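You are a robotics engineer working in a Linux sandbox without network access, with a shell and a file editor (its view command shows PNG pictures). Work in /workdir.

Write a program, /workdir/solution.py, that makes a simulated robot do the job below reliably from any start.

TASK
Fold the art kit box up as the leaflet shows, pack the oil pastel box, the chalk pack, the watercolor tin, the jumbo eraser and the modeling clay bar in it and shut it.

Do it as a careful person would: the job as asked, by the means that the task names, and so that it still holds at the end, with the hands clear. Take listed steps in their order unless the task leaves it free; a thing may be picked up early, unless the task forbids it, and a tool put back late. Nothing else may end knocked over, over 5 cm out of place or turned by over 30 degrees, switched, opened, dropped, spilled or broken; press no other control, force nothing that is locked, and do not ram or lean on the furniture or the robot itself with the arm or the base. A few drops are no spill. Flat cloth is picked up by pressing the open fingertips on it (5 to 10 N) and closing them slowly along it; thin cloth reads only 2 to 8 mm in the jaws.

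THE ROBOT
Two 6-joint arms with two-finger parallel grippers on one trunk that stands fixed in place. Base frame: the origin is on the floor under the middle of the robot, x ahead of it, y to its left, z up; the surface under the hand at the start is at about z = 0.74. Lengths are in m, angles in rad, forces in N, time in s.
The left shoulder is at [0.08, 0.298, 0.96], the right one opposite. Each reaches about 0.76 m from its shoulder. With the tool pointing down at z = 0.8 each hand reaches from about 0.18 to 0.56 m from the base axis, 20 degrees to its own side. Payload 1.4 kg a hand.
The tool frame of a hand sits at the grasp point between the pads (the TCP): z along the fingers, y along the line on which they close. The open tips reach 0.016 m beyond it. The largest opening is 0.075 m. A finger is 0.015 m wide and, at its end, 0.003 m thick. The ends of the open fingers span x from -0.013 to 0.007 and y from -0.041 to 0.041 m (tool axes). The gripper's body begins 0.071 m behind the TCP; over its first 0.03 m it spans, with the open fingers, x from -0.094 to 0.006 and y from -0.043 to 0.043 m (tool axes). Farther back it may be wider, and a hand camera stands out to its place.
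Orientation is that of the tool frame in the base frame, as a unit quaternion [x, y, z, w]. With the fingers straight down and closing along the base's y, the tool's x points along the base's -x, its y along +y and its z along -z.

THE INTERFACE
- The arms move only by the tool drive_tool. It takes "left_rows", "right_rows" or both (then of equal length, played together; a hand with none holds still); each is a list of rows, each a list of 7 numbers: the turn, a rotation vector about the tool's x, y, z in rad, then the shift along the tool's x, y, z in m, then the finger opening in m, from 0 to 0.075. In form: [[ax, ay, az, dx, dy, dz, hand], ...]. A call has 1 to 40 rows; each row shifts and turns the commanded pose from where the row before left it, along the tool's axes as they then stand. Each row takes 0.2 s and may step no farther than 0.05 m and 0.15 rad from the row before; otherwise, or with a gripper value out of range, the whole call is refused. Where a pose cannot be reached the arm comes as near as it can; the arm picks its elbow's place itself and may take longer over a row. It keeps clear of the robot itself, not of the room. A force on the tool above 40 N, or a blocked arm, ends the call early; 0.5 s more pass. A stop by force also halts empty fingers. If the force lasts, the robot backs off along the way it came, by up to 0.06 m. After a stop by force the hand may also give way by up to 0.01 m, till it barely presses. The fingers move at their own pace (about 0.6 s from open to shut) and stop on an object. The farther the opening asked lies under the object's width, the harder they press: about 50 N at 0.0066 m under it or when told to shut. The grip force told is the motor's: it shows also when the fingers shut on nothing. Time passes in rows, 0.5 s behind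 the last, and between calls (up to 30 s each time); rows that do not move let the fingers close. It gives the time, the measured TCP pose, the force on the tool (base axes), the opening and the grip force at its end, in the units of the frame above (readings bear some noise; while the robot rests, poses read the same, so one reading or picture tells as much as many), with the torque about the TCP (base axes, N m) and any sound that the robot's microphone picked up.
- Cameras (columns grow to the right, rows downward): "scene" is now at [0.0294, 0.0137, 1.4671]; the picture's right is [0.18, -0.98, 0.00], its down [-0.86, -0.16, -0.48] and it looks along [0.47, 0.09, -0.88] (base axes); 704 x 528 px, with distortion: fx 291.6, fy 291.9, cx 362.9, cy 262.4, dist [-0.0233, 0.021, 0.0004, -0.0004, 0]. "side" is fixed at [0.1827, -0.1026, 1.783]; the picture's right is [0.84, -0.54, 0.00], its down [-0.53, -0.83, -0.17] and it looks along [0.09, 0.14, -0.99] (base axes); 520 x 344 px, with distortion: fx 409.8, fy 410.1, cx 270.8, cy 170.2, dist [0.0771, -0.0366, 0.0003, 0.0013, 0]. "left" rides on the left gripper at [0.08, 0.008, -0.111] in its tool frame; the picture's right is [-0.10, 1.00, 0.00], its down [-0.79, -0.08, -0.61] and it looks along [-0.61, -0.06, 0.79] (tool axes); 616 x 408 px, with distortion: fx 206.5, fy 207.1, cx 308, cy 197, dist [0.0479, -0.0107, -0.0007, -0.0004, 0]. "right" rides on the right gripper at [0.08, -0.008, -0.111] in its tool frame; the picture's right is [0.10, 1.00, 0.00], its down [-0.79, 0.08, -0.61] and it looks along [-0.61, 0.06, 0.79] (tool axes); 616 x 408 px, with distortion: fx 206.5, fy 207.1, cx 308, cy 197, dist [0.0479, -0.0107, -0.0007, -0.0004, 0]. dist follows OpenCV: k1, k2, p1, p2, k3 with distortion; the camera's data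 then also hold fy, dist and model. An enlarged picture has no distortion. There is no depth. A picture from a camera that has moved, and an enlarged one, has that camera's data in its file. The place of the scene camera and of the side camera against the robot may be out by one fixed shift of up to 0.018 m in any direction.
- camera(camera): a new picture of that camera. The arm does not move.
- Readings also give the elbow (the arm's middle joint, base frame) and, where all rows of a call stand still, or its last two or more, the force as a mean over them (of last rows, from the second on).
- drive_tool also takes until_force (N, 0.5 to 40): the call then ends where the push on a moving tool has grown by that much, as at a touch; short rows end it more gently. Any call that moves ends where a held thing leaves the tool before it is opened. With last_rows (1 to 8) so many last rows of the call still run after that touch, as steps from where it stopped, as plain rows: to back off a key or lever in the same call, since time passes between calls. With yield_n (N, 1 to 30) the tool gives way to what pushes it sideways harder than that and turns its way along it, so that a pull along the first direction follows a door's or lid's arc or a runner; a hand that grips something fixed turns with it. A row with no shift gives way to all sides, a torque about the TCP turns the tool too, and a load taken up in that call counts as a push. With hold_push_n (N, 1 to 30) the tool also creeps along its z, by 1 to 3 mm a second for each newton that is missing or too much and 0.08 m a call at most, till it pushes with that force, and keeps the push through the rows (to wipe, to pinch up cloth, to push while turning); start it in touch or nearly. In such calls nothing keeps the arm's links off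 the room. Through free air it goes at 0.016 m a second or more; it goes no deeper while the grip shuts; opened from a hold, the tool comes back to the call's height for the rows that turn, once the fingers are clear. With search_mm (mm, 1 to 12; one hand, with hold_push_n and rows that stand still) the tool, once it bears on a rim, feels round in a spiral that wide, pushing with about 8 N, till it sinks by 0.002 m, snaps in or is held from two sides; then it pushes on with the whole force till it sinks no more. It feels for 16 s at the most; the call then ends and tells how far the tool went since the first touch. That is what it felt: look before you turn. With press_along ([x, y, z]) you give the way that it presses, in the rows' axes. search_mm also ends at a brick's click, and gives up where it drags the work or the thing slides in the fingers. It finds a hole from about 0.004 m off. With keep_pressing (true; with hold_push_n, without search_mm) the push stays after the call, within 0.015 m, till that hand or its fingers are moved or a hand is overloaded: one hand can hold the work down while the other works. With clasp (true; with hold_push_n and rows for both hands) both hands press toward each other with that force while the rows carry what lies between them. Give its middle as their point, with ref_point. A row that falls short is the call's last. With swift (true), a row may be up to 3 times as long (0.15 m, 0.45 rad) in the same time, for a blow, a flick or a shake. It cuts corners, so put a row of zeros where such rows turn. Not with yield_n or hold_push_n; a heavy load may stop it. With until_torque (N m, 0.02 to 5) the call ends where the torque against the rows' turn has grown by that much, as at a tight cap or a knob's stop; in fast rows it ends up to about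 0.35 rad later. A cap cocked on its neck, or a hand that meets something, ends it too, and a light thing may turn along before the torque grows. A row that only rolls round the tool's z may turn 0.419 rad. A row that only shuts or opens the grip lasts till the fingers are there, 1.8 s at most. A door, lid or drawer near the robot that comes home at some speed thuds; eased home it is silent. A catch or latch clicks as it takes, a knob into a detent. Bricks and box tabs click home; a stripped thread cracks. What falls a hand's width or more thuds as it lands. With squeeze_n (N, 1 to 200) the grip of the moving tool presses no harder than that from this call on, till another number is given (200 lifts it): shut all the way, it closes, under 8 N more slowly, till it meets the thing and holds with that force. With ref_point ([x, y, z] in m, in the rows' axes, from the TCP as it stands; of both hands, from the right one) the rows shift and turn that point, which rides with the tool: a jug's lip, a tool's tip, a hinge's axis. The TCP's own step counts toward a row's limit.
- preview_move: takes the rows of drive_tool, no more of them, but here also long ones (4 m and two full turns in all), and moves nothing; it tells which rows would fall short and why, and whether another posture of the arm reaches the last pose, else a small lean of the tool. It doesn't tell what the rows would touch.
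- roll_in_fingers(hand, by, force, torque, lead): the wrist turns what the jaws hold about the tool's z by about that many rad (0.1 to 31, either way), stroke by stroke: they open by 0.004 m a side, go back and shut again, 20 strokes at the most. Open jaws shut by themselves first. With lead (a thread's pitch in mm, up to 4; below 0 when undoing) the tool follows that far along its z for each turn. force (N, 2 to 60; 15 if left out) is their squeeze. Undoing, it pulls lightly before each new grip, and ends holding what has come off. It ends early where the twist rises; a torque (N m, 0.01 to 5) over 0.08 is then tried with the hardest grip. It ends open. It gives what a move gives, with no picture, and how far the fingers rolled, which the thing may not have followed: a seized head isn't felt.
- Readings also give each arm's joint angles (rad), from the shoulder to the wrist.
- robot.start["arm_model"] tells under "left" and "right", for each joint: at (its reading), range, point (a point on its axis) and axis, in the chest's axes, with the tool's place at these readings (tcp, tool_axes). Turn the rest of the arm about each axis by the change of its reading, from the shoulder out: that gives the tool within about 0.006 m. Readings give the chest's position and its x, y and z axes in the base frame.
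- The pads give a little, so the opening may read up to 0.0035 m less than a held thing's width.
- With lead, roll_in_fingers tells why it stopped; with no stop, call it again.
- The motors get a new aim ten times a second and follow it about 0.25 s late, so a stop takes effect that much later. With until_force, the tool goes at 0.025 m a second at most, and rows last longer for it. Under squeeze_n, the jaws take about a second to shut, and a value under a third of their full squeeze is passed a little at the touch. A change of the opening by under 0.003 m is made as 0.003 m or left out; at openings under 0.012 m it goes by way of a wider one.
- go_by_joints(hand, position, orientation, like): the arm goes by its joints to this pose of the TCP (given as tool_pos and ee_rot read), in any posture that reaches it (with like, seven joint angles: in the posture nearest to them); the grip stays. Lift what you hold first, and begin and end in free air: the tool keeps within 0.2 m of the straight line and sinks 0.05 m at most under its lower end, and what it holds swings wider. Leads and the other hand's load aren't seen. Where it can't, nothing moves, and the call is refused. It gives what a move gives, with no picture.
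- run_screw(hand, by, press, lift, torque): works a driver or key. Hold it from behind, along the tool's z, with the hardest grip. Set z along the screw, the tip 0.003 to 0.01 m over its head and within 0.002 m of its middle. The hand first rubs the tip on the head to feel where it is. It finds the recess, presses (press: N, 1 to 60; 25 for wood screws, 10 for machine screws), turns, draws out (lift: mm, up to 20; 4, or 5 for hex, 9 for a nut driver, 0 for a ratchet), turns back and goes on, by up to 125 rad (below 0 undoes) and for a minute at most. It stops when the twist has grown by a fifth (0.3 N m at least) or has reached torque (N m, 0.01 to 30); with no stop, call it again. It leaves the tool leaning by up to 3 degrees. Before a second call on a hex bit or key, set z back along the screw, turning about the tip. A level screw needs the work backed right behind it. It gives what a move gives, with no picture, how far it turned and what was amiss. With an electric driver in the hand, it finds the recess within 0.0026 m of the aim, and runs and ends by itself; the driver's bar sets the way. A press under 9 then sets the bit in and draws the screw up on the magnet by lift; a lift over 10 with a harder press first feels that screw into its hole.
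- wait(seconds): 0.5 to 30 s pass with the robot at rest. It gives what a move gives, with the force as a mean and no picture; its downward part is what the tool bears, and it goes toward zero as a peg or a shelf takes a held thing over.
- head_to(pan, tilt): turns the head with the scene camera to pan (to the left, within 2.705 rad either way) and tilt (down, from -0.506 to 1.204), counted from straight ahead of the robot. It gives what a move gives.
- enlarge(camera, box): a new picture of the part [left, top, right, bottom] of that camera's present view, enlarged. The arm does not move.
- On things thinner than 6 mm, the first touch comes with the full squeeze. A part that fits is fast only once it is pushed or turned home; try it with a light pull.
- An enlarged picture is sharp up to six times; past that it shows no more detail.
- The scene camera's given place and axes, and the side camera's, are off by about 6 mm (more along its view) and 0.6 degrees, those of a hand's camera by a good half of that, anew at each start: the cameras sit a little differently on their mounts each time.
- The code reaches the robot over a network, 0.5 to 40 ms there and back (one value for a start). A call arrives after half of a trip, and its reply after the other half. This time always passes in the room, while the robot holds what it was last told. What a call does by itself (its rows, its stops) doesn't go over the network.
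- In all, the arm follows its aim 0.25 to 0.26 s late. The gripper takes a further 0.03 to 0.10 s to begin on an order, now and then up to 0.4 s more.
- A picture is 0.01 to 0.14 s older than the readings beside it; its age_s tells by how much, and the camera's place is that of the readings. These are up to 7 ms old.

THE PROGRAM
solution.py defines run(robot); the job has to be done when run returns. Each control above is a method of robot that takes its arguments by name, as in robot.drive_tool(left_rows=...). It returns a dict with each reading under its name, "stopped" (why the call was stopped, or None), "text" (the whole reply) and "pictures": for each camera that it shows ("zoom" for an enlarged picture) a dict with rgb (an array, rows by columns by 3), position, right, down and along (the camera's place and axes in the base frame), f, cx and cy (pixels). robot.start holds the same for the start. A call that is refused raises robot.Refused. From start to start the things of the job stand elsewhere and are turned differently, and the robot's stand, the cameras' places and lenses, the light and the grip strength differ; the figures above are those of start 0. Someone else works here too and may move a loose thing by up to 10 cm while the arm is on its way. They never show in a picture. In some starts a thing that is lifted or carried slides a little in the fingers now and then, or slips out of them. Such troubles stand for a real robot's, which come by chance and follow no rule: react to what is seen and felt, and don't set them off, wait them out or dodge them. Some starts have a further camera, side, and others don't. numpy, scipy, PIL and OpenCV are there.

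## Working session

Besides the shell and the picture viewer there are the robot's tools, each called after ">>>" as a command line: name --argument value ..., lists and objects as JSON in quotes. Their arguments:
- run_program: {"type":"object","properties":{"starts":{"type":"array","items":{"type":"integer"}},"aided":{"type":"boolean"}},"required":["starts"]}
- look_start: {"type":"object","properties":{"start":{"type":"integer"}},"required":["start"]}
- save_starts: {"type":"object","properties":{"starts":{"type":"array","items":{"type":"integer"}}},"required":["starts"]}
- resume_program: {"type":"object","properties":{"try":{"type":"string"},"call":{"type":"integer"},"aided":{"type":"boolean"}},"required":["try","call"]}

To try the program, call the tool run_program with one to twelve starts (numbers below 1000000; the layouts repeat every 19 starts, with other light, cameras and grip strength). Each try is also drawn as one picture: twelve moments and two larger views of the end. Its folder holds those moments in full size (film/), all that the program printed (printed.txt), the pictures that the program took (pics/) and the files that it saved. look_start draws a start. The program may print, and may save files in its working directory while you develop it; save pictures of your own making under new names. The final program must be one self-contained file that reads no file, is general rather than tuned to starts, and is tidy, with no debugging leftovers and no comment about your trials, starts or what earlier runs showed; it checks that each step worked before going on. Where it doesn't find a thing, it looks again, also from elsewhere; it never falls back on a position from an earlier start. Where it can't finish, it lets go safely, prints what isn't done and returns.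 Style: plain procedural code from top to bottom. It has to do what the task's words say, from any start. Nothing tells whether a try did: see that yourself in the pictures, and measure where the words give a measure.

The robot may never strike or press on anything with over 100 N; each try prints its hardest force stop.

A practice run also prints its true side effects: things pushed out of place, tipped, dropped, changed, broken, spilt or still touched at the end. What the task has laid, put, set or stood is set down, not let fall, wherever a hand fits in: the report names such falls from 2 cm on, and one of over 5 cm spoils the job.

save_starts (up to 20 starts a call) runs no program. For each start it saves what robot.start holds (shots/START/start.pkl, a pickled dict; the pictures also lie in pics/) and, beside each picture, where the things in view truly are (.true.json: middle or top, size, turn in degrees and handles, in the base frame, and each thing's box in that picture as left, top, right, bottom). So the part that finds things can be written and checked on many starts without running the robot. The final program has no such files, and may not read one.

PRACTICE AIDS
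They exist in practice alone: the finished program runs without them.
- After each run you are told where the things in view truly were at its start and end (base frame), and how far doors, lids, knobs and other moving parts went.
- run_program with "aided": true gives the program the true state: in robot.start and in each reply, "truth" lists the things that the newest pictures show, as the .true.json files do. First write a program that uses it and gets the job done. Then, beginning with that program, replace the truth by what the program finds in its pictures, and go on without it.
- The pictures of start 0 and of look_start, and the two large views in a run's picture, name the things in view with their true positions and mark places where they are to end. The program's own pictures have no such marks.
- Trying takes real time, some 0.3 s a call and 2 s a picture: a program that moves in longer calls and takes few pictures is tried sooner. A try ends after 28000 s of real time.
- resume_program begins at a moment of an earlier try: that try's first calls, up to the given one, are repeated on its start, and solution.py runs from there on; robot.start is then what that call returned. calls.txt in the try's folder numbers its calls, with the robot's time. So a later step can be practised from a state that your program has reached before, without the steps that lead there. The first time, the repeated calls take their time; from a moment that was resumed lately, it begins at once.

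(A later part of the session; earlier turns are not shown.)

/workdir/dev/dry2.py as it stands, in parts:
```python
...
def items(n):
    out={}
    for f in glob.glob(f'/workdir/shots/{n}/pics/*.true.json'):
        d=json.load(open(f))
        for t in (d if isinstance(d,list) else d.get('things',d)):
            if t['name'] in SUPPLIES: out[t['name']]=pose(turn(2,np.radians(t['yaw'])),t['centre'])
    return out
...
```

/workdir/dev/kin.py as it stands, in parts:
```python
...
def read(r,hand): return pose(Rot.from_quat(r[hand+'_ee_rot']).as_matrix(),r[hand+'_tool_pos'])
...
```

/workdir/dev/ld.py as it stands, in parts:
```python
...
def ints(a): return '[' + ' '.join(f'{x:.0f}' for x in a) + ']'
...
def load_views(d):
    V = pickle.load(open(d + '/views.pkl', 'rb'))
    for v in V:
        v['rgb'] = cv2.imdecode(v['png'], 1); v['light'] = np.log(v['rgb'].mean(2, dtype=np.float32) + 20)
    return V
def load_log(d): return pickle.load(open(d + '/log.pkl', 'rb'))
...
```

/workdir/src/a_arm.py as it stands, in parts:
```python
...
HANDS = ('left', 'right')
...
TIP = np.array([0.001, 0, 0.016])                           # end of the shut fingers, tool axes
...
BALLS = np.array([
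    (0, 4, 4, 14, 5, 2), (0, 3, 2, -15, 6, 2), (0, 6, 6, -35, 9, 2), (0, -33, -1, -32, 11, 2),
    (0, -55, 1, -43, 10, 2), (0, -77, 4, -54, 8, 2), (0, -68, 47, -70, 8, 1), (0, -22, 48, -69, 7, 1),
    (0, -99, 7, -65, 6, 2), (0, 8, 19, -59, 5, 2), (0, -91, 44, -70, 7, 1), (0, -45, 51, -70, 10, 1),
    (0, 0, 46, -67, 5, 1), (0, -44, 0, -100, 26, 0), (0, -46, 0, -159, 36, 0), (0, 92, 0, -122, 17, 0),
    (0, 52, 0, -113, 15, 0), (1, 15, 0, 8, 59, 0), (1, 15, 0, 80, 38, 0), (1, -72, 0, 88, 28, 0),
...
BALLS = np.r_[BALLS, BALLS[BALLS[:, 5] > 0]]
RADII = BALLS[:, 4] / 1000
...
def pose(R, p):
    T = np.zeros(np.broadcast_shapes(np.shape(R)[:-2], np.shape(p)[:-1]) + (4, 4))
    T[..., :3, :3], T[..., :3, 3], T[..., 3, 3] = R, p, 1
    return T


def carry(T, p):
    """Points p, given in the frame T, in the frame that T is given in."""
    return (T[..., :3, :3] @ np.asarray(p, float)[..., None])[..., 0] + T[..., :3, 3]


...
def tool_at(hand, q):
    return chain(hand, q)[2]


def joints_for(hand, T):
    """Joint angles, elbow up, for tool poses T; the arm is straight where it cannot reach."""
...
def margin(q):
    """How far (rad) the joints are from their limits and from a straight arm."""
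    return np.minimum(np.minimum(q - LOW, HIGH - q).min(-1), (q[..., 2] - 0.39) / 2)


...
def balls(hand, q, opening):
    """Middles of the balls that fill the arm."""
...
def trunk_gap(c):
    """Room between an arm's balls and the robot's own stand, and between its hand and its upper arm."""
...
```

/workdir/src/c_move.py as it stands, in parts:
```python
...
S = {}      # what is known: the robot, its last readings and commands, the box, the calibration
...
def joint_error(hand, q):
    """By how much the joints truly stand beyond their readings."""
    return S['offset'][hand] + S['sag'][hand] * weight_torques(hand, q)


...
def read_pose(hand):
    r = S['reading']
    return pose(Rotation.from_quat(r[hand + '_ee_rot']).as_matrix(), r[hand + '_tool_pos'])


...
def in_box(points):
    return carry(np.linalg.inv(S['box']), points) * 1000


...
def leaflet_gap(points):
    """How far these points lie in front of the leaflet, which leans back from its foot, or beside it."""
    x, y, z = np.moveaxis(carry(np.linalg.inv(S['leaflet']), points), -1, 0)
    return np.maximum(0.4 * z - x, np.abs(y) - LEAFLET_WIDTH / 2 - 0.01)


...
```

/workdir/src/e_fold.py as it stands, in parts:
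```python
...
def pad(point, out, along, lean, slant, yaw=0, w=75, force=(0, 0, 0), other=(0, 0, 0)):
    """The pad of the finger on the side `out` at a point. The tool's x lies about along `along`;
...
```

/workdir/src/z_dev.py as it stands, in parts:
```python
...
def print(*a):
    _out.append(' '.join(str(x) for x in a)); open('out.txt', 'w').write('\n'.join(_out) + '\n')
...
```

```bash
cd /workdir; grep "^==\|^look\|trouble\|TROUBLE\|CRASH\|!" runs/107_start41/out.txt | cut -c1-140 | head -72; tail -22 runs/107_start41/out.txt | cut -c1-200
```

```text
== 100.7 far move 0.406 -0.100 -14 3s
look 0 @55 m0.99 0.424 -0.104 -14  | err [-0 0] -0.1
== 132.8 far {'far': 14} 1s
trouble: 57 stopped in row 17 (right hand): the arm was blocked; the commanded pose is now the measured one
   ! 58 ['left hand out of reach, approached as far as the arm can: row 3 (row 3: the arm would meet the other arm; short by 0.007 m and 0.0
   ! 59 ['left hand out of reach, approached as far as the arm can: row 1 (row 1: the arm would meet the other arm; short by 0.024 m and 0.0
   ! 61 ['right hand out of reach, approached as far as the arm can: row 2 (row 2: joint 4 at its end (1 is at the shoulder); short by 0.01 
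look 1 @66 m0.74 0.424 -0.104 -14  | err [0 1] -0.2
== 150.3 far {'far': 14} 3s
   ! 76 ['left hand out of reach, approached as far as the arm can: row 1 (row 1: the arm would meet the other arm; short by 0.016 m and 0.0
   ! 77 ['right hand out of reach, approached as far as the arm can: row 3 (row 3: the arm would meet the other arm; short by 0.003 m and 0.
look 2 @83 m0.98 0.427 -0.105 -14 far=0(0) | err [0 1] 0.1
== 188.9 far {'far': 14} 2s
trouble: 85 stopped in row 17 (right hand): the arm was blocked; the commanded pose is now the measured one
   ! 86 ['left hand out of reach, approached as far as the arm can: row 4 (row 4: the arm would meet the other arm; short by 0.005 m and 0.0
   ! 87 ['right hand out of reach, approached as far as the arm can: row 5 (row 5: the arm would meet the other arm; short by 0.005 m and 0.
look 3 @94 m0.99 0.427 -0.103 -14  | err [0 1] 0.1
== 216.8 far {'far': 14} 10s
   ! 104 ['left hand out of reach, approached as far as the arm can: row 1 (row 1: the arm would meet the other arm; short by 0.021 m and 0.
   ! 106 ['right hand out of reach, approached as far as the arm can: row 3 (row 3: joint 4 at its end (1 is at the shoulder); short by 0.00
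look 4 @112 m0.75 0.427 -0.104 -14 far=0(0) | err [0 1] 0.0
== 260.0 far move 0.381 -0.140 -14 8s
look 5 @118 m0.99 0.398 -0.130 -13  | err [0 0] -0.7
== 298.4 far {'far': 14} 2s
trouble: 124 stopped in row 5 (right hand): the arm was blocked (hand on something outside); the commanded pose is now the measured one
   ! 125 ['left hand out of reach, approached as far as the arm can: row 6 (row 6: the arm would meet the other arm; short by 0.015 m and 0.
look 6 @133 m0.99 0.395 -0.129 -13  | err [-0 1] -0.4
== 335.6 far {'far': 14} 9s
look 7 @147 m1.00 0.395 -0.129 -13 far=17(16) | err [-0 1] -0.4
== 380.1 far {'far': 86, 'far front': -28, 'far back': -28} 1s
trouble: 148 no way for the arms: right hand would fall short: row 13 (row 13: the arm would meet the other arm; short by 0.007 m and 0.017 
look 8 @153 m1.00 0.395 -0.129 -13  | err [-0 1] -0.4
== 396.7 far {'far': 86, 'far front': -28, 'far back': -28} 1s
   ! 155 ['right hand out of reach, approached as far as the arm can: row 16 (row 16: the arm would meet the other arm; short by 0.005 m and
trouble: 155 stopped in row 17 (left hand): the arm was blocked (forearm on the other arm); the commanded pose is now the measured one
   ! 156 ['left hand out of reach, approached as far as the arm can: row 6 (row 6: the arm would meet the other arm; short by 0.015 m and 0.
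look 9 @163 m1.00 0.395 -0.129 -13  | err [-0 1] -0.4
== 422.4 far {'far': 86, 'far front': -28, 'far back': -28} 1s
look 10 @177 m0.99 0.395 -0.129 -13 far=92(92) far_front=-38(-37) far_back=-37(-37) | err [-0 0] -0.5
== 461.6 near move 0.406 -0.100 -4 19s
look 11 @183 m0.99 0.402 -0.104 -4  | err [0 0] -0.4
== 495.3 near {'near': 14} 2s
look 12 @195 m0.98 0.402 -0.104 -4 near=12(12) | err [-0 0] -0.5
== 525.7 near {'near': 86, 'near front': -28, 'near back': -28} 2s
look 13 @207 m0.99 0.412 -0.104 -8 near=46(50) near_front=0(0) near_back=0(0) | err [-0 1] -0.1
== 556.7 near {'near': 86, 'near front': -28, 'near back': -28} 1s
look 14 @219 m0.98 0.412 -0.105 -8 near=87(86) near_front=-9(-12) near_back=-12(-12) | err [-1 1] -0.5
== 587.5 far front {'far front': 83} 1s
   ! 223 ['stopped in row 30 (left hand): the held thing left the tool; the commanded pose is now the measured one']
look 15 @232 m0.99 0.411 -0.105 -7 far_front=87(85) | err [-0 1] -0.6
== 615.8 near back {'near back': 83} 1s
look 16 @242 m0.99 0.411 -0.105 -7 near_back=80(84) | err [-0 0] -0.7
== 640.0 near front {'near front': 83} 1s
look 17 @252 m0.99 0.411 -0.105 -7 near_front=80(82) | err [0 1] -0.6
== 663.1 far back {'far back': 83} 1s
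look 18 @262 m0.99 0.410 -0.105 -7 far=85(84) far_back=85(85) | err [-0 1] -0.6
== 691.7 inner {'front': 10, 'top': 4, 'inner': 3} 1s
look 19 @274 m0.99 0.411 -0.105 -7 front=0(0) top=-0(3) inner=2(-2) | err [-0 1] -0.6
== 720.9 inner {'front': 10, 'top': 4, 'inner': 3} 1s
look 20 @286 m0.99 0.411 -0.105 -7 front=4(3) top=22(26) inner=3(1) | err [0 1] -0.7
== 749.7 inner {'front': 10, 'top': 54, 'inner': 3} 1s
look 21 @298 m0.99 0.411 -0.104 -7 front=11(9) top=53(55) inner=1(1) | err [-0 1] -0.6
== 784.2 inner {'front': 43, 'top': 55, 'inner': 3} 1s
look 22 @308 m0.99 0.411 -0.105 -7 front=43(42) top=54(53) inner=1(1) | err [-0 1] -0.4
== 811.6 inner {'far': 90, 'near': 90, 'far front': 90, 'near front': 90, 'front': 90, 'top': 82, 'inner': 97} 1s
   ! 313 ['heard: click, click']
look 23 @323 m0.99 0.411 -0.106 -7 front=89(90) top=85(82) inner=99(97) far=90(90) far_front=96(90) near=92(90) near_front=90(90) | err [0 1
== 848.7 back {'back': 4, 'lid': 5} 1s
look 24 @335 m1.00 0.411 -0.105 -7 back=-0(-0) lid=5(5) far_front=90(90) | err [0 1] -0.5
== 874.5 back {'back': 20, 'lid': 23} 2s
look 25 @345 m0.99 0.415 -0.111 -7 back=24(24) lid=14(13) | err [-0 0] -0.4
== 903.8 back move 0.419 -0.080 -24 1s
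== 1430.1 draw in modeling clay bar
trouble: 558 no posture found
look 48 @562 m0.97 0.416 -0.076 -24  | err [-1 0] -0.3
found 563 {'clay': '[732 -31]err [322 106] -84'} missing set()
found 564 {'pastel': '[351 -72]err [-1 -1] 0', 'chalk': '[437 -98]err [-2 0] 0', 'jumbo': '[389 -10]err [0 -1] -6', 'watercolor': '[471 -57]err [-3 -2] -1'} missing set()
== 1434.9 pack modeling clay bar
  no posture no posture found
== 1434.9 draw in modeling clay bar
trouble: 564 no posture found
look 49 @568 m0.98 0.416 -0.075 -24  | err [-1 1] -0.3
found 569 {'clay': '[733 -33]err [323 104] -81'} missing set()
found 570 {'pastel': '[351 -72]err [-1 -1] 0', 'chalk': '[437 -98]err [-2 0] -1', 'watercolor': '[471 -57]err [-3 -2] -1', 'jumbo': '[389 -10]err [0 -2] -6'} missing set()
== 1439.5 pack modeling clay bar
  no posture no posture found
== 1439.5 draw in modeling clay bar
trouble: 570 no posture found
look 50 @574 m0.97 0.416 -0.075 -24  | err [-1 1] -0.4
found 575 {'clay': '[732 -31]err [322 106] -84'} missing set()
found 576 {'pastel': '[351 -72]err [-1 -1] 0', 'chalk': '[437 -98]err [-2 -0] -1', 'jumbo': '[389 -10]err [0 -2] -6', 'watercolor': '[471 -57]err [-3 -2] -1'} missing set()
TROUBLE 576 could not pack the modeling clay bar
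end t 1444.3
box 0.436 -0.078 -24 far=90 near=90 far_front=90 near_front=90 far_back=85 near_back=84 front=90 top=82 inner=97 back=10 lid=14 far_wing=98 near_wing=98 flap=58 {'kit': '[436 -78]', 'pastel': '[371 -7
```

```bash
cd /workdir; grep "^found\|^calib\|gauge" runs/107_start61/out.txt | head -4 | cut -c1-260; grep "^found\|gauge" runs/107_start41/out.txt | head -8 | cut -c1-260; tail -1 runs/107_start61/out.txt | cut -c150-400;  tail -1 runs/107_start41/out.txt | cut -c150-400; sed -n 3,45p runs/107_start41/out.txt | cut -c1-230
cat > /tmp/v1.py <<'E'
exec(open('/workdir/dev/ld.py').read())
V = load_views('/workdir/runs/107_start61')
ims = [v['rgb'] for v in V if v['log'] in (340,) or 369 <= v['log'] <= 375][:5]
V = load_views('/workdir/runs/107_start41')
ims += [v['rgb'] for v in V if v['log'] == 563]
print([i.shape for i in ims])
ims = [cv2.resize(i, (660, int(660 * i.shape[0] / i.shape[1]))) for i in ims]
H = max(i.shape[0] for i in ims); ims = [np.pad(i, ((0, H - i.shape[0]), (0, 0), (0, 0))) for i in ims]
while len(ims) < 6: ims.append(ims[0] * 0)
cv2.imwrite('/tmp/v1.png', np.vstack([np.hstack(ims[:3]), np.hstack(ims[3:6])])[..., ::-1])
E
python3 /tmp/v1.py
```

```text
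calibrated t 108.3 leaflet [ 0.584 -0.201] 0
{'kit': '[318 -240]', 'pastel': '[188 151]', 'chalk': '[267 148]', 'watercolor': '[338 168]', 'jumbo': '[403 164]', 'clay': '[459 183]', 'supplies': '[317 160]'} gauge [-5 -1]
found 51 {'chalk': '[265 144]err [3 -3] -1', 'jumbo': '[397 159]err [-1 -4] -1', 'clay': '[453 176]err [-1 -6] 2'} missing {'watercolor tin', 'oil pastel box'}
found 340 {'chalk': '[265 144]err [3 0] -1', 'jumbo': '[398 158]err [0 -2] 0', 'clay': '[453 176]err [-1 -3] 2', 'pastel': '[187 148]err [4 1] -3'} missing {'watercolor tin'}
{'kit': '[478 -107]', 'pastel': '[364 245]', 'chalk': '[435 279]', 'watercolor': '[489 330]', 'jumbo': '[549 355]', 'clay': '[590 398]', 'supplies': '[475 313]'} gauge [-19 2]
found 49 {'watercolor': '[471 329]err [1 -3] 0', 'pastel': '[347 247]err [2 0] -1', 'jumbo': '[528 354]err [-2 -3] -1', 'chalk': '[418 280]err [2 -1] -1'} missing {'modeling clay bar'}
found 447 {'watercolor': '[471 329]err [1 -2] 0', 'pastel': '[347 247]err [2 1] -1', 'jumbo': '[528 354]err [-2 -2] -2', 'chalk': '[418 280]err [2 -0] -1', 'clay': '[562 415]err [-9 16] -13'} missing set()
found 448 {} missing set()
found 460 {'watercolor': '[471 329]err [1 -2] 0', 'pastel': '[347 247]err [2 1] -1', 'jumbo': '[528 354]err [-2 -2] -2', 'chalk': '[418 280]err [2 -0] -1', 'clay': '[561 415]err [-10 16] -10'} missing set()
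found 461 {} missing set()
found 469 {'watercolor': '[471 329]err [1 -3] 0', 'pastel': '[347 247]err [2 0] -1', 'jumbo': '[528 354]err [-2 -3] -2', 'chalk': '[418 280]err [2 -1] -1', 'clay': '[550 427]err [-21 28] -9'} missing set()
found 470 {} missing set()
97 flap=56 {'kit': '[425 -76]', 'pastel': '[360 -65]', 'chalk': '[446 -109]', 'watercolor': '[367 172]', 'jumbo': '[404 -11]', 'clay': '[413 -144]', 'supplies': '[340 162]'}
=98 flap=58 {'kit': '[436 -78]', 'pastel': '[371 -73]', 'chalk': '[459 -101]', 'watercolor': '[494 -58]', 'jumbo': '[409 -11]', 'clay': '[430 -140]', 'supplies': '[475 313]'}
found 49 {'watercolor': '[471 329]err [1 -3] 0', 'pastel': '[347 247]err [2 0] -1', 'jumbo': '[528 354]err [-2 -3] -1', 'chalk': '[418 280]err [2 -1] -1'} missing {'modeling clay bar'}
== 100.7 far move 0.406 -0.100 -14 3s
51 leave |r [-52 -80 19] e[0 -2 1] F[1 1 -3] w0 |box [-15 -5 1] -14 0 
look 0 @55 m0.99 0.424 -0.104 -14  | err [-0 0] -0.1
== 132.8 far {'far': 14} 1s
plan 2.25 right [136 -23 16] [[-0.2, -0.94, -0.26], [-0.05, 0.27, -0.96]] [-45. -20.   3.] [[-0.53, -0.57, -0.63], [0.56, 0.32, -0.77]]
trouble: 57 stopped in row 17 (right hand): the arm was blocked; the commanded pose is now the measured one
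   ! 58 ['left hand out of reach, approached as far as the arm can: row 3 (row 3: the arm would meet the other arm; short by 0.007 m and 0.0 rad)']
58 let_go |l [-52 -10 10] e[19 18 -47] F[-13 1 18] w8 |r [124 -62 46] e[0 -0 0] F[0 0 -1] w75 |box [19 3 1] -14 0 
58 let_go |l [-52 -10 10] e[19 18 -47] F[-13 1 18] w8 |r [124 -62 46] e[0 -0 0] F[0 0 -1] w75 |box [19 3 1] -14 0 
58 let_go |l [-52 -10 10] e[19 18 -47] F[-13 1 18] w8 |r [124 -62 46] e[0 -0 0] F[0 0 -1] w75 |box [19 3 1] -14 0 
rehearsal travel no way for the arms: right hand would fall short: row 2 (row 2: the arm would meet the other arm; short by 0.008 m and 0.035 rad; another posture of t
   ! 59 ['left hand out of reach, approached as far as the arm can: row 1 (row 1: the arm would meet the other arm; short by 0.024 m and 0.0 rad)']
   ! 61 ['right hand out of reach, approached as far as the arm can: row 2 (row 2: joint 4 at its end (1 is at the shoulder); short by 0.01 m and 0.0 rad)']
look 1 @66 m0.74 0.424 -0.104 -14  | err [0 1] -0.2
== 150.3 far {'far': 14} 3s
plan 2.55 right [136 -23 16] [[-0.2, -0.94, -0.26], [-0.05, 0.27, -0.96]] [-45. -20.   3.] [[-0.37, 0.9, -0.23], [0.53, 0.0, -0.85]]
71 feel |l [-47 -18 5] e[-2 2 2] F[2 -2 -20] w0 |r [169 -32 0] e[-4 -2 0] F[1 1 -6] w75 |box [22 2 1] -14 0 
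72 push |l [-46 -15 6] e[-1 5 3] F[8 -2 -19] w0 |r [126 -32 2] e[-38 -2 3] F[-5 -0 -4] w75 |box [22 2 1] -14 0 
73 fold |l [-46 -15 6] e[-1 5 3] F[8 -2 -19] w0 |r [45 -51 13] e[-102 -21 -26] F[-0 1 0] w75 |box [22 2 1] -14 0 
75 off |l [-45 -17 12] e[0 3 -1] F[1 -1 -2] w0 |r [167 -31 20] e[-2 -1 -2] F[0 -0 0] w75 |box [22 2 1] -14 0 
rehearsal travel no way for the arms: right hand would fall short: row 2 (row 2: the arm would meet the other arm; short by 0.016 m and 0.07 rad; another posture of th
   ! 76 ['left hand out of reach, approached as far as the arm can: row 1 (row 1: the arm would meet the other arm; short by 0.016 m and 0.0 rad)']
   ! 77 ['right hand out of reach, approached as far as the arm can: row 3 (row 3: the arm would meet the other arm; short by 0.003 m and 0.0 rad)']
look 2 @83 m0.98 0.427 -0.105 -14 far=0(0) | err [0 1] 0.1
== 188.9 far {'far': 14} 2s
plan 3.01 right [136 -23 16] [[-0.2, -0.94, -0.26], [-0.05, 0.27, -0.96]] [-45. -20.   3.] [[0.72, 0.66, 0.21], [0.28, 0.0, -0.96]]
trouble: 85 stopped in row 17 (right hand): the arm was blocked; the commanded pose is now the measured one
   ! 86 ['left hand out of reach, approached as far as the arm can: row 4 (row 4: the arm would meet the other arm; short by 0.005 m and 0.0 rad)']
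86 let_go |l [-60 -4 15] e[2 10 -47] F[-7 1 10] w8 |r [108 -59 34] e[1 -0 2] F[0 0 -1] w75 |box [18 3 1] -14 0 
86 let_go |l [-60 -4 15] e[2 10 -47] F[-7 1 10] w8 |r [108 -59 34] e[1 -0 2] F[0 0 -1] w75 |box [18 3 1] -14 0 
   ! 87 ['right hand out of reach, approached as far as the arm can: row 5 (row 5: the arm would meet the other arm; short by 0.005 m and 0.0 rad)']
87 let_go |l [-63 -7 16] e[-1 7 -46] F[-6 1 9] w8 |r [135 -45 70] e[28 14 7] F[-5 -3 5] w75 |box [18 3 1] -14 0 
look 3 @94 m0.99 0.427 -0.103 -14  | err [0 1] 0.1
== 216.8 far {'far': 14} 10s
plan 4.89 right [136 -67 16] [[-0.21, 0.97, -0.14], [-0.07, -0.16, -0.98]] [-45. -40.   3.] [[0.47, 0.87, 0.13], [0.28, 0.0, -0.96]]
99 feel |l [-50 -41 5] e[-5 -1 2] F[2 -1 -19] w0 |r [165 -59 -0] e[-8 1 -0] F[1 0 -5] w75 |box [19 2 1] -14 0 
100 push |l [-49 -36 5] e[-4 4 2] F[8 -1 -18] w0 |r [133 -57 2] e[-31 3 4] F[-6 -0 -4] w75 |box [19 2 1] -14 0 
101 fold |l [-49 -36 5] e[-4 4 2] F[8 -1 -18] w0 |r [50 -71 17] e[-97 -11 -22] F[-0 -0 2] w75 |box [19 2 1] -14 0 
103 off |l [-47 -38 14] e[-2 2 1] F[1 -1 -2] w0 |r [168 -60 23] e[-2 0 1] F[-0 -0 0] w75 |box [19 2 1] -14 0 
rehearsal travel no way for the arms: right hand would fall short: row 2 (row 2: the arm would meet the other arm; short by 0.023 m and 0.035 rad; another posture of t
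   ! 104 ['left hand out of reach, approached as far as the arm can: row 1 (row 1: the arm would meet the other arm; short by 0.021 m and 0.0 rad)']
   ! 106 ['right hand out of reach, approached as far as the arm can: row 3 (row 3: joint 4 at its end (1 is at the shoulder); short by 0.007 m and 0.0 rad)']
[(411, 616, 3), (525, 704, 3), (411, 616, 3), (411, 616, 3), (411, 616, 3), (525, 704, 3)]
```

View /tmp/v1.png

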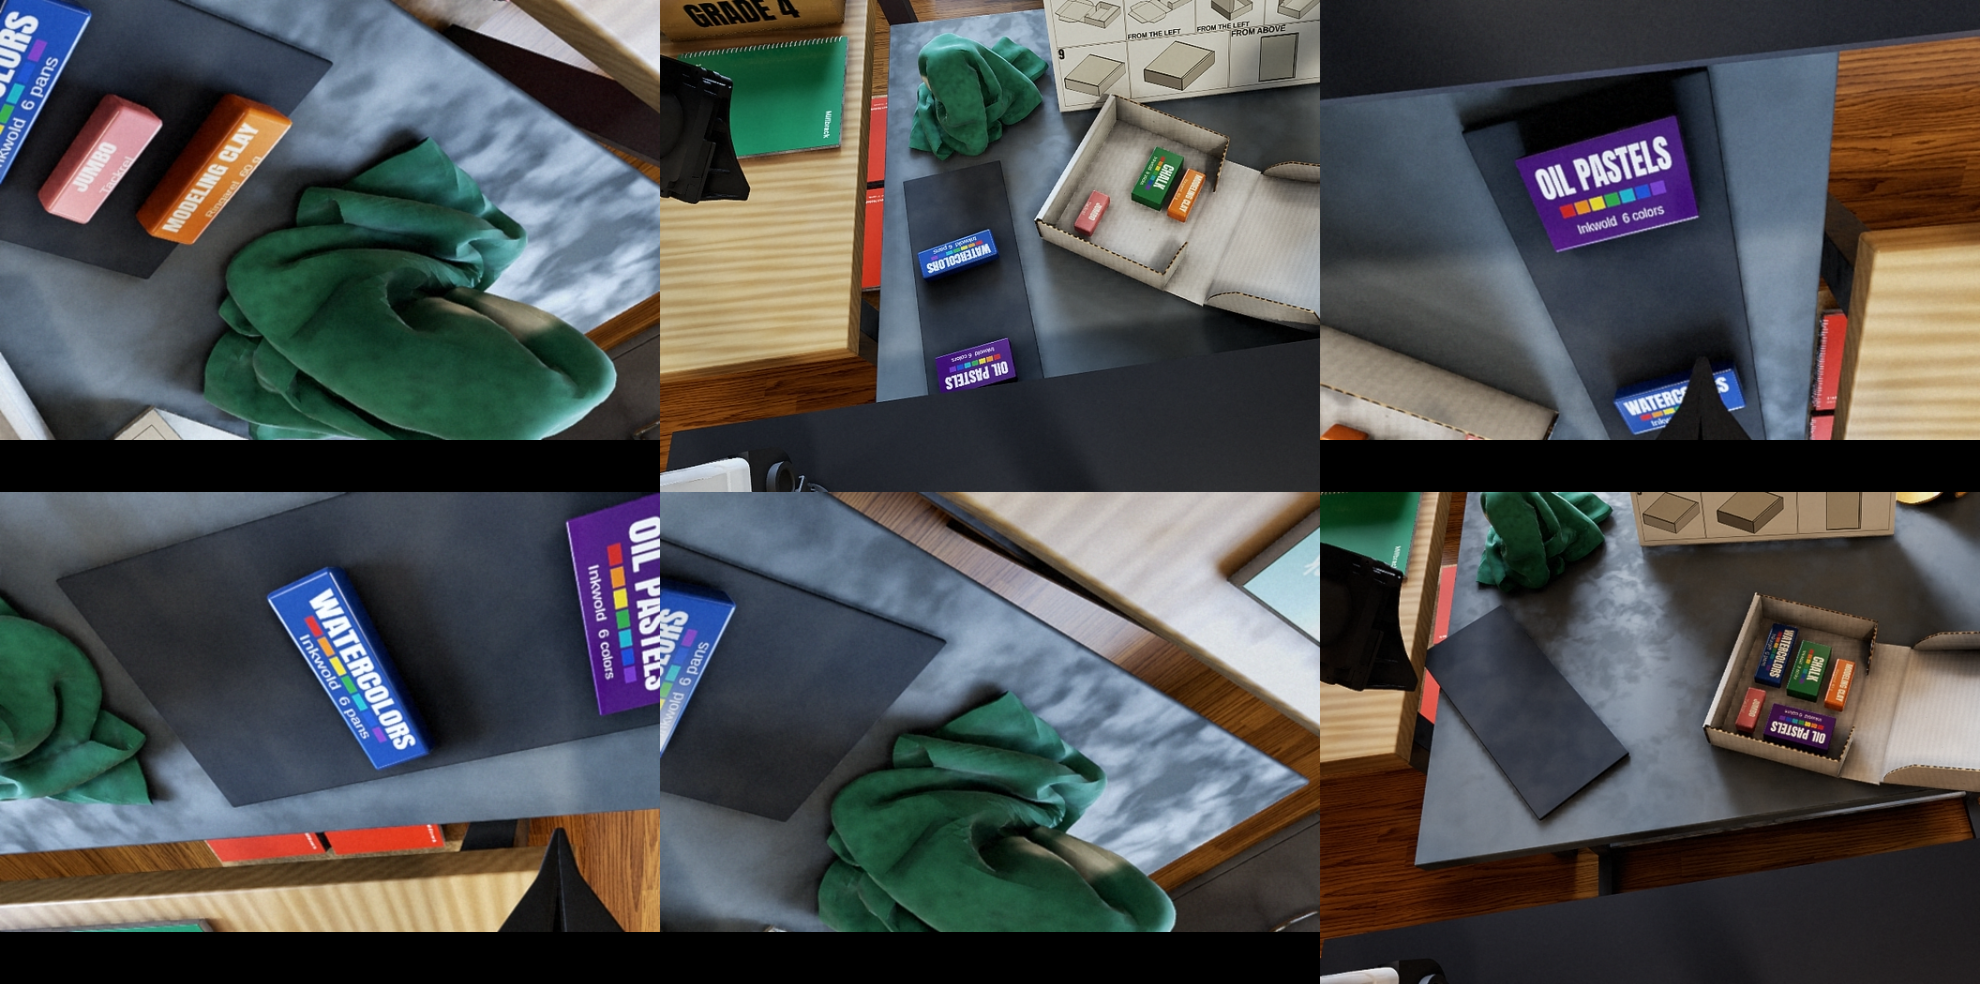

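```bash
cd /workdir; cat dev/t_items.py; for n in 38 39 41 43 44 48 49 53 54 55 56 61; do echo "## $n $(grep -o 'gauge.*' runs/107_start$n/out.txt)"; grep "^==" runs/107_start$n/out.txt | awk '{t=$2; $1="";$2=""; s=$0; gsub(/[{}\x27]/,"",s); gsub(/ [0-9]+s$/,"",s); split(s,a,","); x=a[1]; sub(/^ +/,"",x); if (x ~ /move/) x="mv"; else if (x ~ /^pack|^draw/) x=substr(x,1,1); else {sub(/^(far front|near front|far back|near back|far wing|near wing|far|near|inner|back|flap|lid) /,"",x); gsub(/ /,"",x); gsub(/front/,"F",x); gsub(/back/,"B",x);gsub(/wing/,"W",x);gsub(/near/,"n",x);gsub(/far/,"f",x)}; printf "%s ", x} END {print t}'; grep "trouble" runs/107_start$n/out.txt | cut -c1-110 | head -8; done
```

```text
import sys; args=sys.argv[1:]; sys.argv=sys.argv[:1]
exec(open('/workdir/dev/dry.py').read())
class Got(Exception): pass
def travel(goals):
    h=[h for h in goals if goals[h]['T'][2,3]<0.9][0]; T=goals[h]['T']; raise Got(f"{h[0]} tip{ints(1000*carry(T,TIP))} z{T[:3,2].round(1)} x{T[:3,0].round(1)}")
def move_box(goal): raise Got('box ' + xya(goal))
for n in map(int,args):
    S.clear(); S.update(pickle.load(open(f'/tmp/dry_{n}.pkl','rb'))); S['mat']=dict(S['supplies']); s=f'{n}:'
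    for name,T in sorted(S['supplies'].items(), key=lambda i:i[1][0,3]):
        try: p=plan_packing(name)
        except NoPosture:
            s+=f" | {name.split()[-2][:3]} {ints(1000*T[:2,3])}"; t=time.time()
            try: bring_in_reach(name)
            except Got as g: s+=f' {g} {time.time()-t:.0f}s'
            except NoPosture: s+=' FAIL'
    print(s, 'leaflet', xya(S['leaflet']))
## 38 gauge [8 -2]
f:14 f:86 mv n:14 n:86 nF:83 fB:83 mv fF:83 mv fF:83 nB:83 F:10 F:10 F:10 F:43 f:90 B:4 B:20 mv B:42 fW:70 fW:99 nW:70 nW:99 nW:99 mv nW:99 B:5 p p p p p p p p p p p p B:88 1174.7
trouble: 351 the chalk pack is not where it was
trouble: 360 the watercolor tin is not where it was
trouble: 372 stopped in row 4 (left hand): the held thing left the tool; the commanded pose is now the measure
trouble: 386 stopped in row 3 (left hand): the held thing left the tool; the commanded pose is now the measure
trouble: 400 stopped in row 8 (left hand): the held thing left the tool; the commanded pose is now the measure
trouble: 411 the modeling clay bar is not where it was
trouble: 420 the oil pastel box is not where it was
## 39 gauge [-0 3]
f:14 f:86 mv n:14 n:86 fF:83 fF:83 nB:83 nF:83 fB:83 F:10 F:10 F:43 mv F:10 F:43 f:90 B:4 B:20 mv B:42 fW:70 fW:99 nW:70 mv nW:99 B:42 nW:99 mv mv B:42 nW:99 mv nW:70 mv nW:99 mv B:5 p p p p p p B:88 1317.1
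trouble: 448 the oil pastel box is not where it was
## 41 gauge [-19 2]
mv f:14 f:14 f:14 f:14 mv f:14 f:14 f:86 f:86 f:86 mv n:14 n:86 n:86 fF:83 nB:83 nF:83 fB:83 F:10 F:10 F:10 F:43 f:90 B:4 B:20 mv B:42 fW:70 fW:99 mv nW:70 mv nW:99 mv B:5 p p p p p p p p p p d p d p d p d p d p d p d 1439.5
trouble: 57 stopped in row 17 (right hand): the arm was blocked; the commanded pose is now the measured one
trouble: 85 stopped in row 17 (right hand): the arm was blocked; the commanded pose is now the measured one
trouble: 124 stopped in row 5 (right hand): the arm was blocked (hand on something outside); the commanded pos
trouble: 148 no way for the arms: right hand would fall short: row 13 (row 13: the arm would meet the other ar
trouble: 155 stopped in row 17 (left hand): the arm was blocked (forearm on the other arm); the commanded pose
trouble: 398 no posture found
trouble: 402 no posture found
trouble: 406 no posture found
## 43 gauge [-7 -1]
mv n:14 n:86 mv f:14 f:86 fF:83 nF:83 fB:83 mv nB:83 F:10 F:10 F:43 mv f:90 B:4 B:20 mv B:42 fW:70 fW:99 nW:70 mv nW:99 B:5 p p p p p p mv B:88 996.4
trouble: 337 the oil pastel box is not where it was
## 44 gauge [-15 -4]
f:14 f:86 mv n:14 n:14 n:14 mv n:14 n:86 mv fF:83 nB:83 nF:83 fB:83 F:10 F:10 F:10 mv F:43 f:90 B:4 B:4 B:20 mv B:42 fW:70 fW:99 nW:70 mv nW:99 mv B:5 p p p p p d p B:88 1267.8
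## 48 gauge [-2 6]
f:14 f:86 mv mv n:14 mv n:86 fF:83 nB:83 nF:83 nF:83 nF:83 mv fB:83 F:10 F:10 F:10 mv F:10 F:10 F:43 mv f:90 f:90 mv f:90 805.9
trouble: 232 stopped in row 29 (left hand): the force on the tool passed its limit at 40 N (the readings are f
## 49 gauge [-7 -2]
f:14 f:86 mv n:14 n:86 nB:83 nF:83 fB:83 fF:83 fF:83 F:10 F:10 F:10 mv F:43 f:90 B:4 B:20 mv B:42 fW:70 fW:99 nW:70 nW:99 B:42 nW:99 mv mv nW:99 mv nW:99 mv B:5 p p p p p p p p B:88 1213.2
trouble: 330 no posture found
trouble: 398 the watercolor tin is not where it was
trouble: 407 the modeling clay bar is not where it was
trouble: 416 the oil pastel box is not where it was
## 53 gauge [7 11]
mv n:14 n:86 mv mv f:14 mv f:14 f:86 nF:83 fB:83 mv nB:83 mv fF:83 F:10 F:10 mv mv F:43 mv f:90 F:10 F:43 f:90 B:4 mv B:20 mv B:42 fW:70 fW:99 nW:70 mv nW:99 mv nW:70 mv nW:99 mv B:5 p p p p p B:88 1336.6
trouble: 94 no way for the arms: left hand would fall short: row 17 (row 17: the arm would meet the other arm;
trouble: 397 no posture found
trouble: 401 no posture found
## 54 gauge [10 -3]
f:14 f:86 mv n:14 n:86 fF:83 fF:83 nB:83 nF:83 fB:83 F:10 F:10 F:43 f:90 B:4 B:20 mv B:42 fW:70 fW:99 nW:70 mv nW:99 B:5 p p p p p p p mv B:88 1018.0
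trouble: 307 the chalk pack is not where it was
trouble: 316 the watercolor tin is not where it was
## 55 gauge [3 -4]
mv n:14 n:86 mv f:14 f:86 mv fF:83 nB:83 nF:83 nF:83 nF:83 nF:83 fB:83 F:10 mv F:10 F:10 F:43 mv f:90 B:4 B:4 mv B:20 mv B:42 fW:70 fW:99 nW:70 mv nW:99 B:5 p p p p p p p B:88 1129.6
trouble: 379 the chalk pack is not where it was
trouble: 402 the oil pastel box is not where it was
## 56 gauge [-9 -1]
n:14 n:86 mv f:14 f:14 mv f:14 mv f:86 fF:83 nB:83 nF:83 fB:83 F:10 F:10 F:10 F:43 f:90 B:4 B:20 mv B:42 fW:70 fW:99 nW:70 nW:99 mv B:42 nW:70 mv nW:99 B:42 nW:99 B:42 nW:99 B:42 nW:99 1146.9
trouble: 80 no way for the arms: right hand would fall short: row 13 (row 13: the arm would meet the other arm
trouble: 87 stopped in row 17 (right hand): the arm was blocked; the commanded pose is now the measured one
## 61 gauge [-5 -1]
mv f:14 f:86 mv n:14 n:86 fF:83 nB:83 nF:83 fB:83 F:10 F:10 F:10 mv F:43 f:90 B:4 B:4 B:20 mv B:42 fW:70 fW:99 nW:70 mv nW:99 B:5 p p p p d p d p 1073.7
```

```bash
cd /workdir; cat > /tmp/b1.py <<'E'
exec(open('/workdir/dev/ld.py').read())
for d, k in (('41', 57), ('41', 85), ('41', 124), ('41', 155), ('56', 87), ('48', 232)):
    L = load_log(f'/workdir/runs/107_start{d}'); e = L[k]; S.update(L[k - 1]['S']); S['reading'] = e['r']
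    print(d, k, e['r']['stopped'], {a: len(b) for a, b in e['kw'].items() if 'rows' in a})
    c = {}
    for h in HANDS:
        q = joints_for(h, read_pose(h)); q = q + joint_error(h, q); c[h] = balls(h, q, e['r'][h + '_gripper_width'])
        print('  ', h, 'q', q.round(2), 'tip', ints(in_box(carry(tool_at(h, q), TIP))), 'F', e['r'][h + '_force'], 'leaf', round((leaflet_gap(c[h]) - RADII).min(), 3), 'trunk', round(trunk_gap(c[h]), 3), 'off', np.degrees(S['offset'][h]).round(1))
    g = cdist(c['left'], c['right']) - RADII - RADII[:, None]; i, j = np.unravel_index(g.argmin(), g.shape); print('   gap', round(g.min(), 3), BALLS[i], BALLS[j])
    if d != '48':
        # told poses along the rows
        T = {h: L[k]['told'][h].copy() for h in HANDS}; s = ''
        n = max(len(b) for a, b in e['kw'].items() if 'rows' in a)
        for r in range(n):
            for h in HANDS:
                if h + '_rows' in e['kw']:
                    row = e['kw'][h + '_rows'][r]; T[h] = T[h] @ pose(Rotation.from_rotvec(row[:3]).as_matrix(), row[3:6])
            cc = {h: balls(h, joints_for(h, T[h]), 0.075) for h in HANDS}
            s += f" {1000 * (cdist(cc['left'], cc['right']) - RADII - RADII[:, None]).min():.0f}/{1000 * carry(T['right'], TIP)[2] - 740:.0f}/{margin(joints_for('right', T['right'])):.2f}"
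        print('   rows', s)
E
python3 /tmp/b1.py; sed -n '/^== .* far {.far.: 14/,/^look/p' runs/107_start56/out.txt | cut -c1-200 | head -30
```

```text
41 57 stopped in row 17 (right hand): the arm was blocked; the commanded pose is now the measured one {'right_rows': 18}
   left q [1.06 1.   1.25 0.72 2.24 1.51] tip [-47 -13 13] F [0.5, 0.6, -0.1] leaf 0.316 trunk 0.043 off [-0.9  0.9 -1.3  5.7 -0.9 -5.2]
   right q [ 0.19  1.26  0.55  1.39  1.29 -0.89] tip [124 -62 46] F [-5.2, -1.0, -0.4] leaf 0.099 trunk 0.166 off [-0.7 -0.7 -0.2  3.7 -1.9 -0.4]
   gap 0.019 [  1. -77.  18.  50.  19.   1.] [  2.  13.  24. -10.  44.   1.]
   rows  172/276/0.18 167/254/0.18 163/239/0.17 153/222/0.17 140/203/0.17 134/192/0.19 125/181/0.17 114/170/0.19 102/158/0.17 91/146/0.19 78/133/0.16 66/126/0.16 51/119/0.11 35/83/0.11 7/47/0.06 -7/44/0.06 12/40/0.14 17/29/0.18
41 85 stopped in row 17 (right hand): the arm was blocked; the commanded pose is now the measured one {'right_rows': 17}
   left q [ 1.07  0.99  1.3   0.68  1.77 -1.61] tip [-50 -13 9] F [0.5, 0.3, -1.3] leaf 0.31 trunk 0.076 off [-0.9  0.9 -1.3  5.7 -0.9 -5.2]
   right q [ 0.21  1.28  0.57  1.39  1.29 -0.89] tip [107 -59 32] F [5.5, 0.9, -1.5] leaf 0.096 trunk 0.163 off [-0.7 -0.7 -0.2  3.7 -1.9 -0.4]
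   gap 0.019 [  1. -77.  18.  50.  19.   1.] [  2.  13.  24. -10.  44.   1.]
   rows  174/268/0.19 170/255/0.18 166/242/0.18 159/227/0.17 147/210/0.17 135/191/0.17 117/171/0.17 96/149/0.16 86/137/0.18 74/126/0.16 62/122/0.14 48/119/0.09 34/78/0.11 9/47/0.06 -4/44/0.06 10/41/0.12 14/29/0.16
41 124 stopped in row 5 (right hand): the arm was blocked (hand on something outside); the commanded pose is now the measured one {'right_rows': 5, 'left_rows': 5}
   left q [ 1.13  0.99  1.31  0.67  1.8  -1.56] tip [-46 1 8] F [0.0, -1.3, 0.9] leaf 0.331 trunk 0.053 off [-0.9  0.9 -1.3  5.7 -0.9 -5.2]
   right q [ 0.28  1.07  1.08  0.87  1.32 -0.86] tip [133 11 2] F [-1.1, -1.4, 0.4] leaf 0.113 trunk 0.191 off [-0.7 -0.7 -0.2  3.7 -1.9 -0.4]
   gap 0.034 [  2. -59.  10. 243.  46.   1.] [  3.  -3.   0. 182.  65.   0.]
   rows  74/4/0.33 72/-1/0.34 70/-4/0.35 68/-6/0.35 47/-7/0.36
41 155 stopped in row 17 (left hand): the arm was blocked (forearm on the other arm); the commanded pose is now the measured one {'right_rows': 17}
   left q [ 1.06  0.83  1.53  0.52  1.51 -1.27] tip [-75 6 13] F [0.3, -0.4, -1.0] leaf 0.36 trunk 0.043 off [-0.9  0.9 -1.3  5.7 -0.9 -5.2]
   right q [ 0.27  1.28  0.56  1.4   1.39 -0.83] tip [123 -17 34] F [1.4, -0.9, -1.3] leaf 0.109 trunk 0.159 off [-0.7 -0.7 -0.2  3.7 -1.9 -0.4]
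   gap 0.005 [  1. -77.  18.  50.  19.   1.] [  2.  13.  24. -10.  44.   1.]
   rows  179/270/0.18 176/255/0.18 170/241/0.18 162/226/0.17 151/209/0.17 139/191/0.17 119/170/0.17 109/159/0.19 97/149/0.16 86/137/0.18 74/126/0.16 63/122/0.14 49/120/0.09 32/79/0.11 5/47/0.06 -13/44/0.06 10/29/0.18
56 87 stopped in row 17 (right hand): the arm was blocked; the commanded pose is now the measured one {'right_rows': 17}
   left q [ 1.05  1.    1.21  0.67  1.64 -0.99] tip [-47 -18 13] F [-2.6, 5.4, 0.5] leaf 0.35 trunk 0.083 off [ 0.1 -1.5  0.9  0.1 -0.9 -0.9]
   right q [ 0.21  1.24  0.6   1.4   1.38 -0.86] tip [126 -54 41] F [1.1, -0.3, -0.5] leaf 0.132 trunk 0.167 off [-1.  -1.1  0.4  1.7 -1.3 -0.2]
   gap 0.004 [  1. -77.  18.  50.  19.   1.] [  2.  13.  24. -10.  44.   1.]
   rows  184/266/0.14 180/249/0.14 174/234/0.14 164/217/0.14 152/197/0.14 143/186/0.15 132/176/0.13 121/164/0.15 108/153/0.13 97/140/0.15 83/128/0.13 71/120/0.15 54/114/0.11 32/78/0.11 -2/43/0.06 -10/39/0.06 13/20/0.19
48 232 stopped in row 29 (left hand): the force on the tool passed its limit at 40 N (the readings are from after the stop); the commanded pose is now the measured one {'left_rows': 40}
   left q [ 0.59  0.67  1.99 -0.01  1.27  0.63] tip [-1 175 10] F [0.8, 0.0, 0.7] leaf 0.092 trunk 0.07 off [-1.1  0.2 -0.8  3.1  1.4  3.4]
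   right q [0.13 0.66 1.92 0.53 1.29 0.13] tip [-4 -24 3] F [0.5, -0.6, -0.1] leaf 0.119 trunk 0.096 off [ 2.  -1.4  0.7 -1.2  1.7 -0. ]
   gap 0.156 [  0. -45.  51. -70.  10.   1.] [  0. -45.  51. -70.  10.   1.]
== 194.8 far {'far': 14} 1s
plan 2.54 right [136 7 16] [[-0.2, -0.94, -0.26], [-0.05, 0.27, -0.96]] [-45. -20.   3.] [[0.51, 0.86, -0.07], [0.07, -0.12, -0.99]]
rehearsal travel no way for the arms: right hand would fall short: row 13 (row 13: the arm would meet the other arm; short by 0.005 m and 0.0 rad; another posture of t
trouble: 80 no way for the arms: right hand would fall short: row 13 (row 13: the arm would meet the other arm; short by 0.005 m and 0.0 rad; another posture of the arm reaches the last pose)
81 let_go |l [-49 -13 65] e[-1 2 -5] F[-0 -0 1] w8 |box [8 3 1] -15 0 
look 3 @85 m0.99 0.409 -0.118 -16  | err [-0 1] -0.8
== 211.3 far {'far': 14} 7s
plan 3.44 right [136 -23 16] [[-0.21, -0.97, -0.14], [-0.07, 0.16, -0.98]] [-45. -20.   3.] [[0.2, 0.98, -0.09], [0.24, -0.14, -0.96]]
trouble: 87 stopped in row 17 (right hand): the arm was blocked; the commanded pose is now the measured one
   ! 88 ['left hand out of reach, approached as far as the arm can: row 3 (row 3: the arm would meet the other arm; short by 0.012 m and 0.0 rad)']
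88 let_go |l [-47 -18 9] e[11 -6 -58] F[-8 2 14] w8 |r [126 -54 41] e[-0 -0 0] F[-0 0 0] w75 |box [8 3 1] -15 0 
88 let_go |l [-47 -18 9] e[11 -6 -58] F[-8 2 14] w8 |r [126 -54 41] e[-0 -0 0] F[-0 0 0] w75 |box [8 3 1] -15 0 
88 let_go |l [-47 -18 9] e[11 -6 -58] F[-8 2 14] w8 |r [126 -54 41] e[-0 -0 0] F[-0 0 0] w75 |box [8 3 1] -15 0 
rehearsal travel no way for the arms: right hand would fall short: row 2 (row 2: the arm would meet the other arm; short by 0.005 m and 0.0 rad; another posture of the
   ! 89 ['left hand out of reach, approached as far as the arm can: row 1 (row 1: the arm would meet the other arm; short by 0.024 m and 0.0 rad)']
   ! 91 ['right hand out of reach, approached as far as the arm can: row 2 (row 2: joint 4 at its end (1 is at the shoulder); short by 0.013 m and 0.0 rad)']
look 4 @96 m0.75 0.409 -0.118 -16  | err [-0 1] -0.8
== 263.1 far {'far': 14} 7s
plan 4.1 right [136 7 16] [[-0.21, -0.97, -0.14], [-0.07, 0.16, -0.98]] [-45.   0.   3.] [[-0.83, 0.22, -0.51], [0.56, 0.32, -0.77]]
107 feel |l [-52 3 9] e[-7 3 4] F[2 0 -20] w0 |r [172 -6 2] e[-0 -6 2] F[0 1 -6] w75 |box [8 5 1] -24 0 
108 push |l [-52 5 8] e[-7 5 4] F[8 -0 -20] w0 |r [166 -3 3] e[2 -3 2] F[-10 0 -2] w75 |box [8 5 1] -24 0 
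109 fold |l [-52 5 8] e[-7 5 4] F[8 -0 -20] w0 |r [151 -4 41] e[4 -4 0] F[-12 0 -2] w75 |box [8 5 1] -24 0 far=46
111 off |l [-50 4 10] e[-5 4 -4] F[1 -0 -1] w0 |r [169 -1 25] e[-0 -1 2] F[-0 -0 1] w75 |box [9 4 1] -24 0 far=19
rehearsal travel no way for the arms: right hand would fall short: row 2 (row 2: the arm would meet the other arm; short by 0.038 m and 0.122 rad; another posture of t
   ! 112 ['left hand out of reach, approached as far as the arm can: row 1 (row 1: the arm would meet the other arm; short by 0.025 m and 0.0 rad)']
   ! 114 ["right hand out of reach, approached as far as the arm can: row 3 (row 3: the arm can't take that pose from this posture; short by 0.018 m and 0.0 rad)"]
look 6 @120 m0.74 0.417 -0.119 -24 far=19(19) | err [-0 1] -0.1
```

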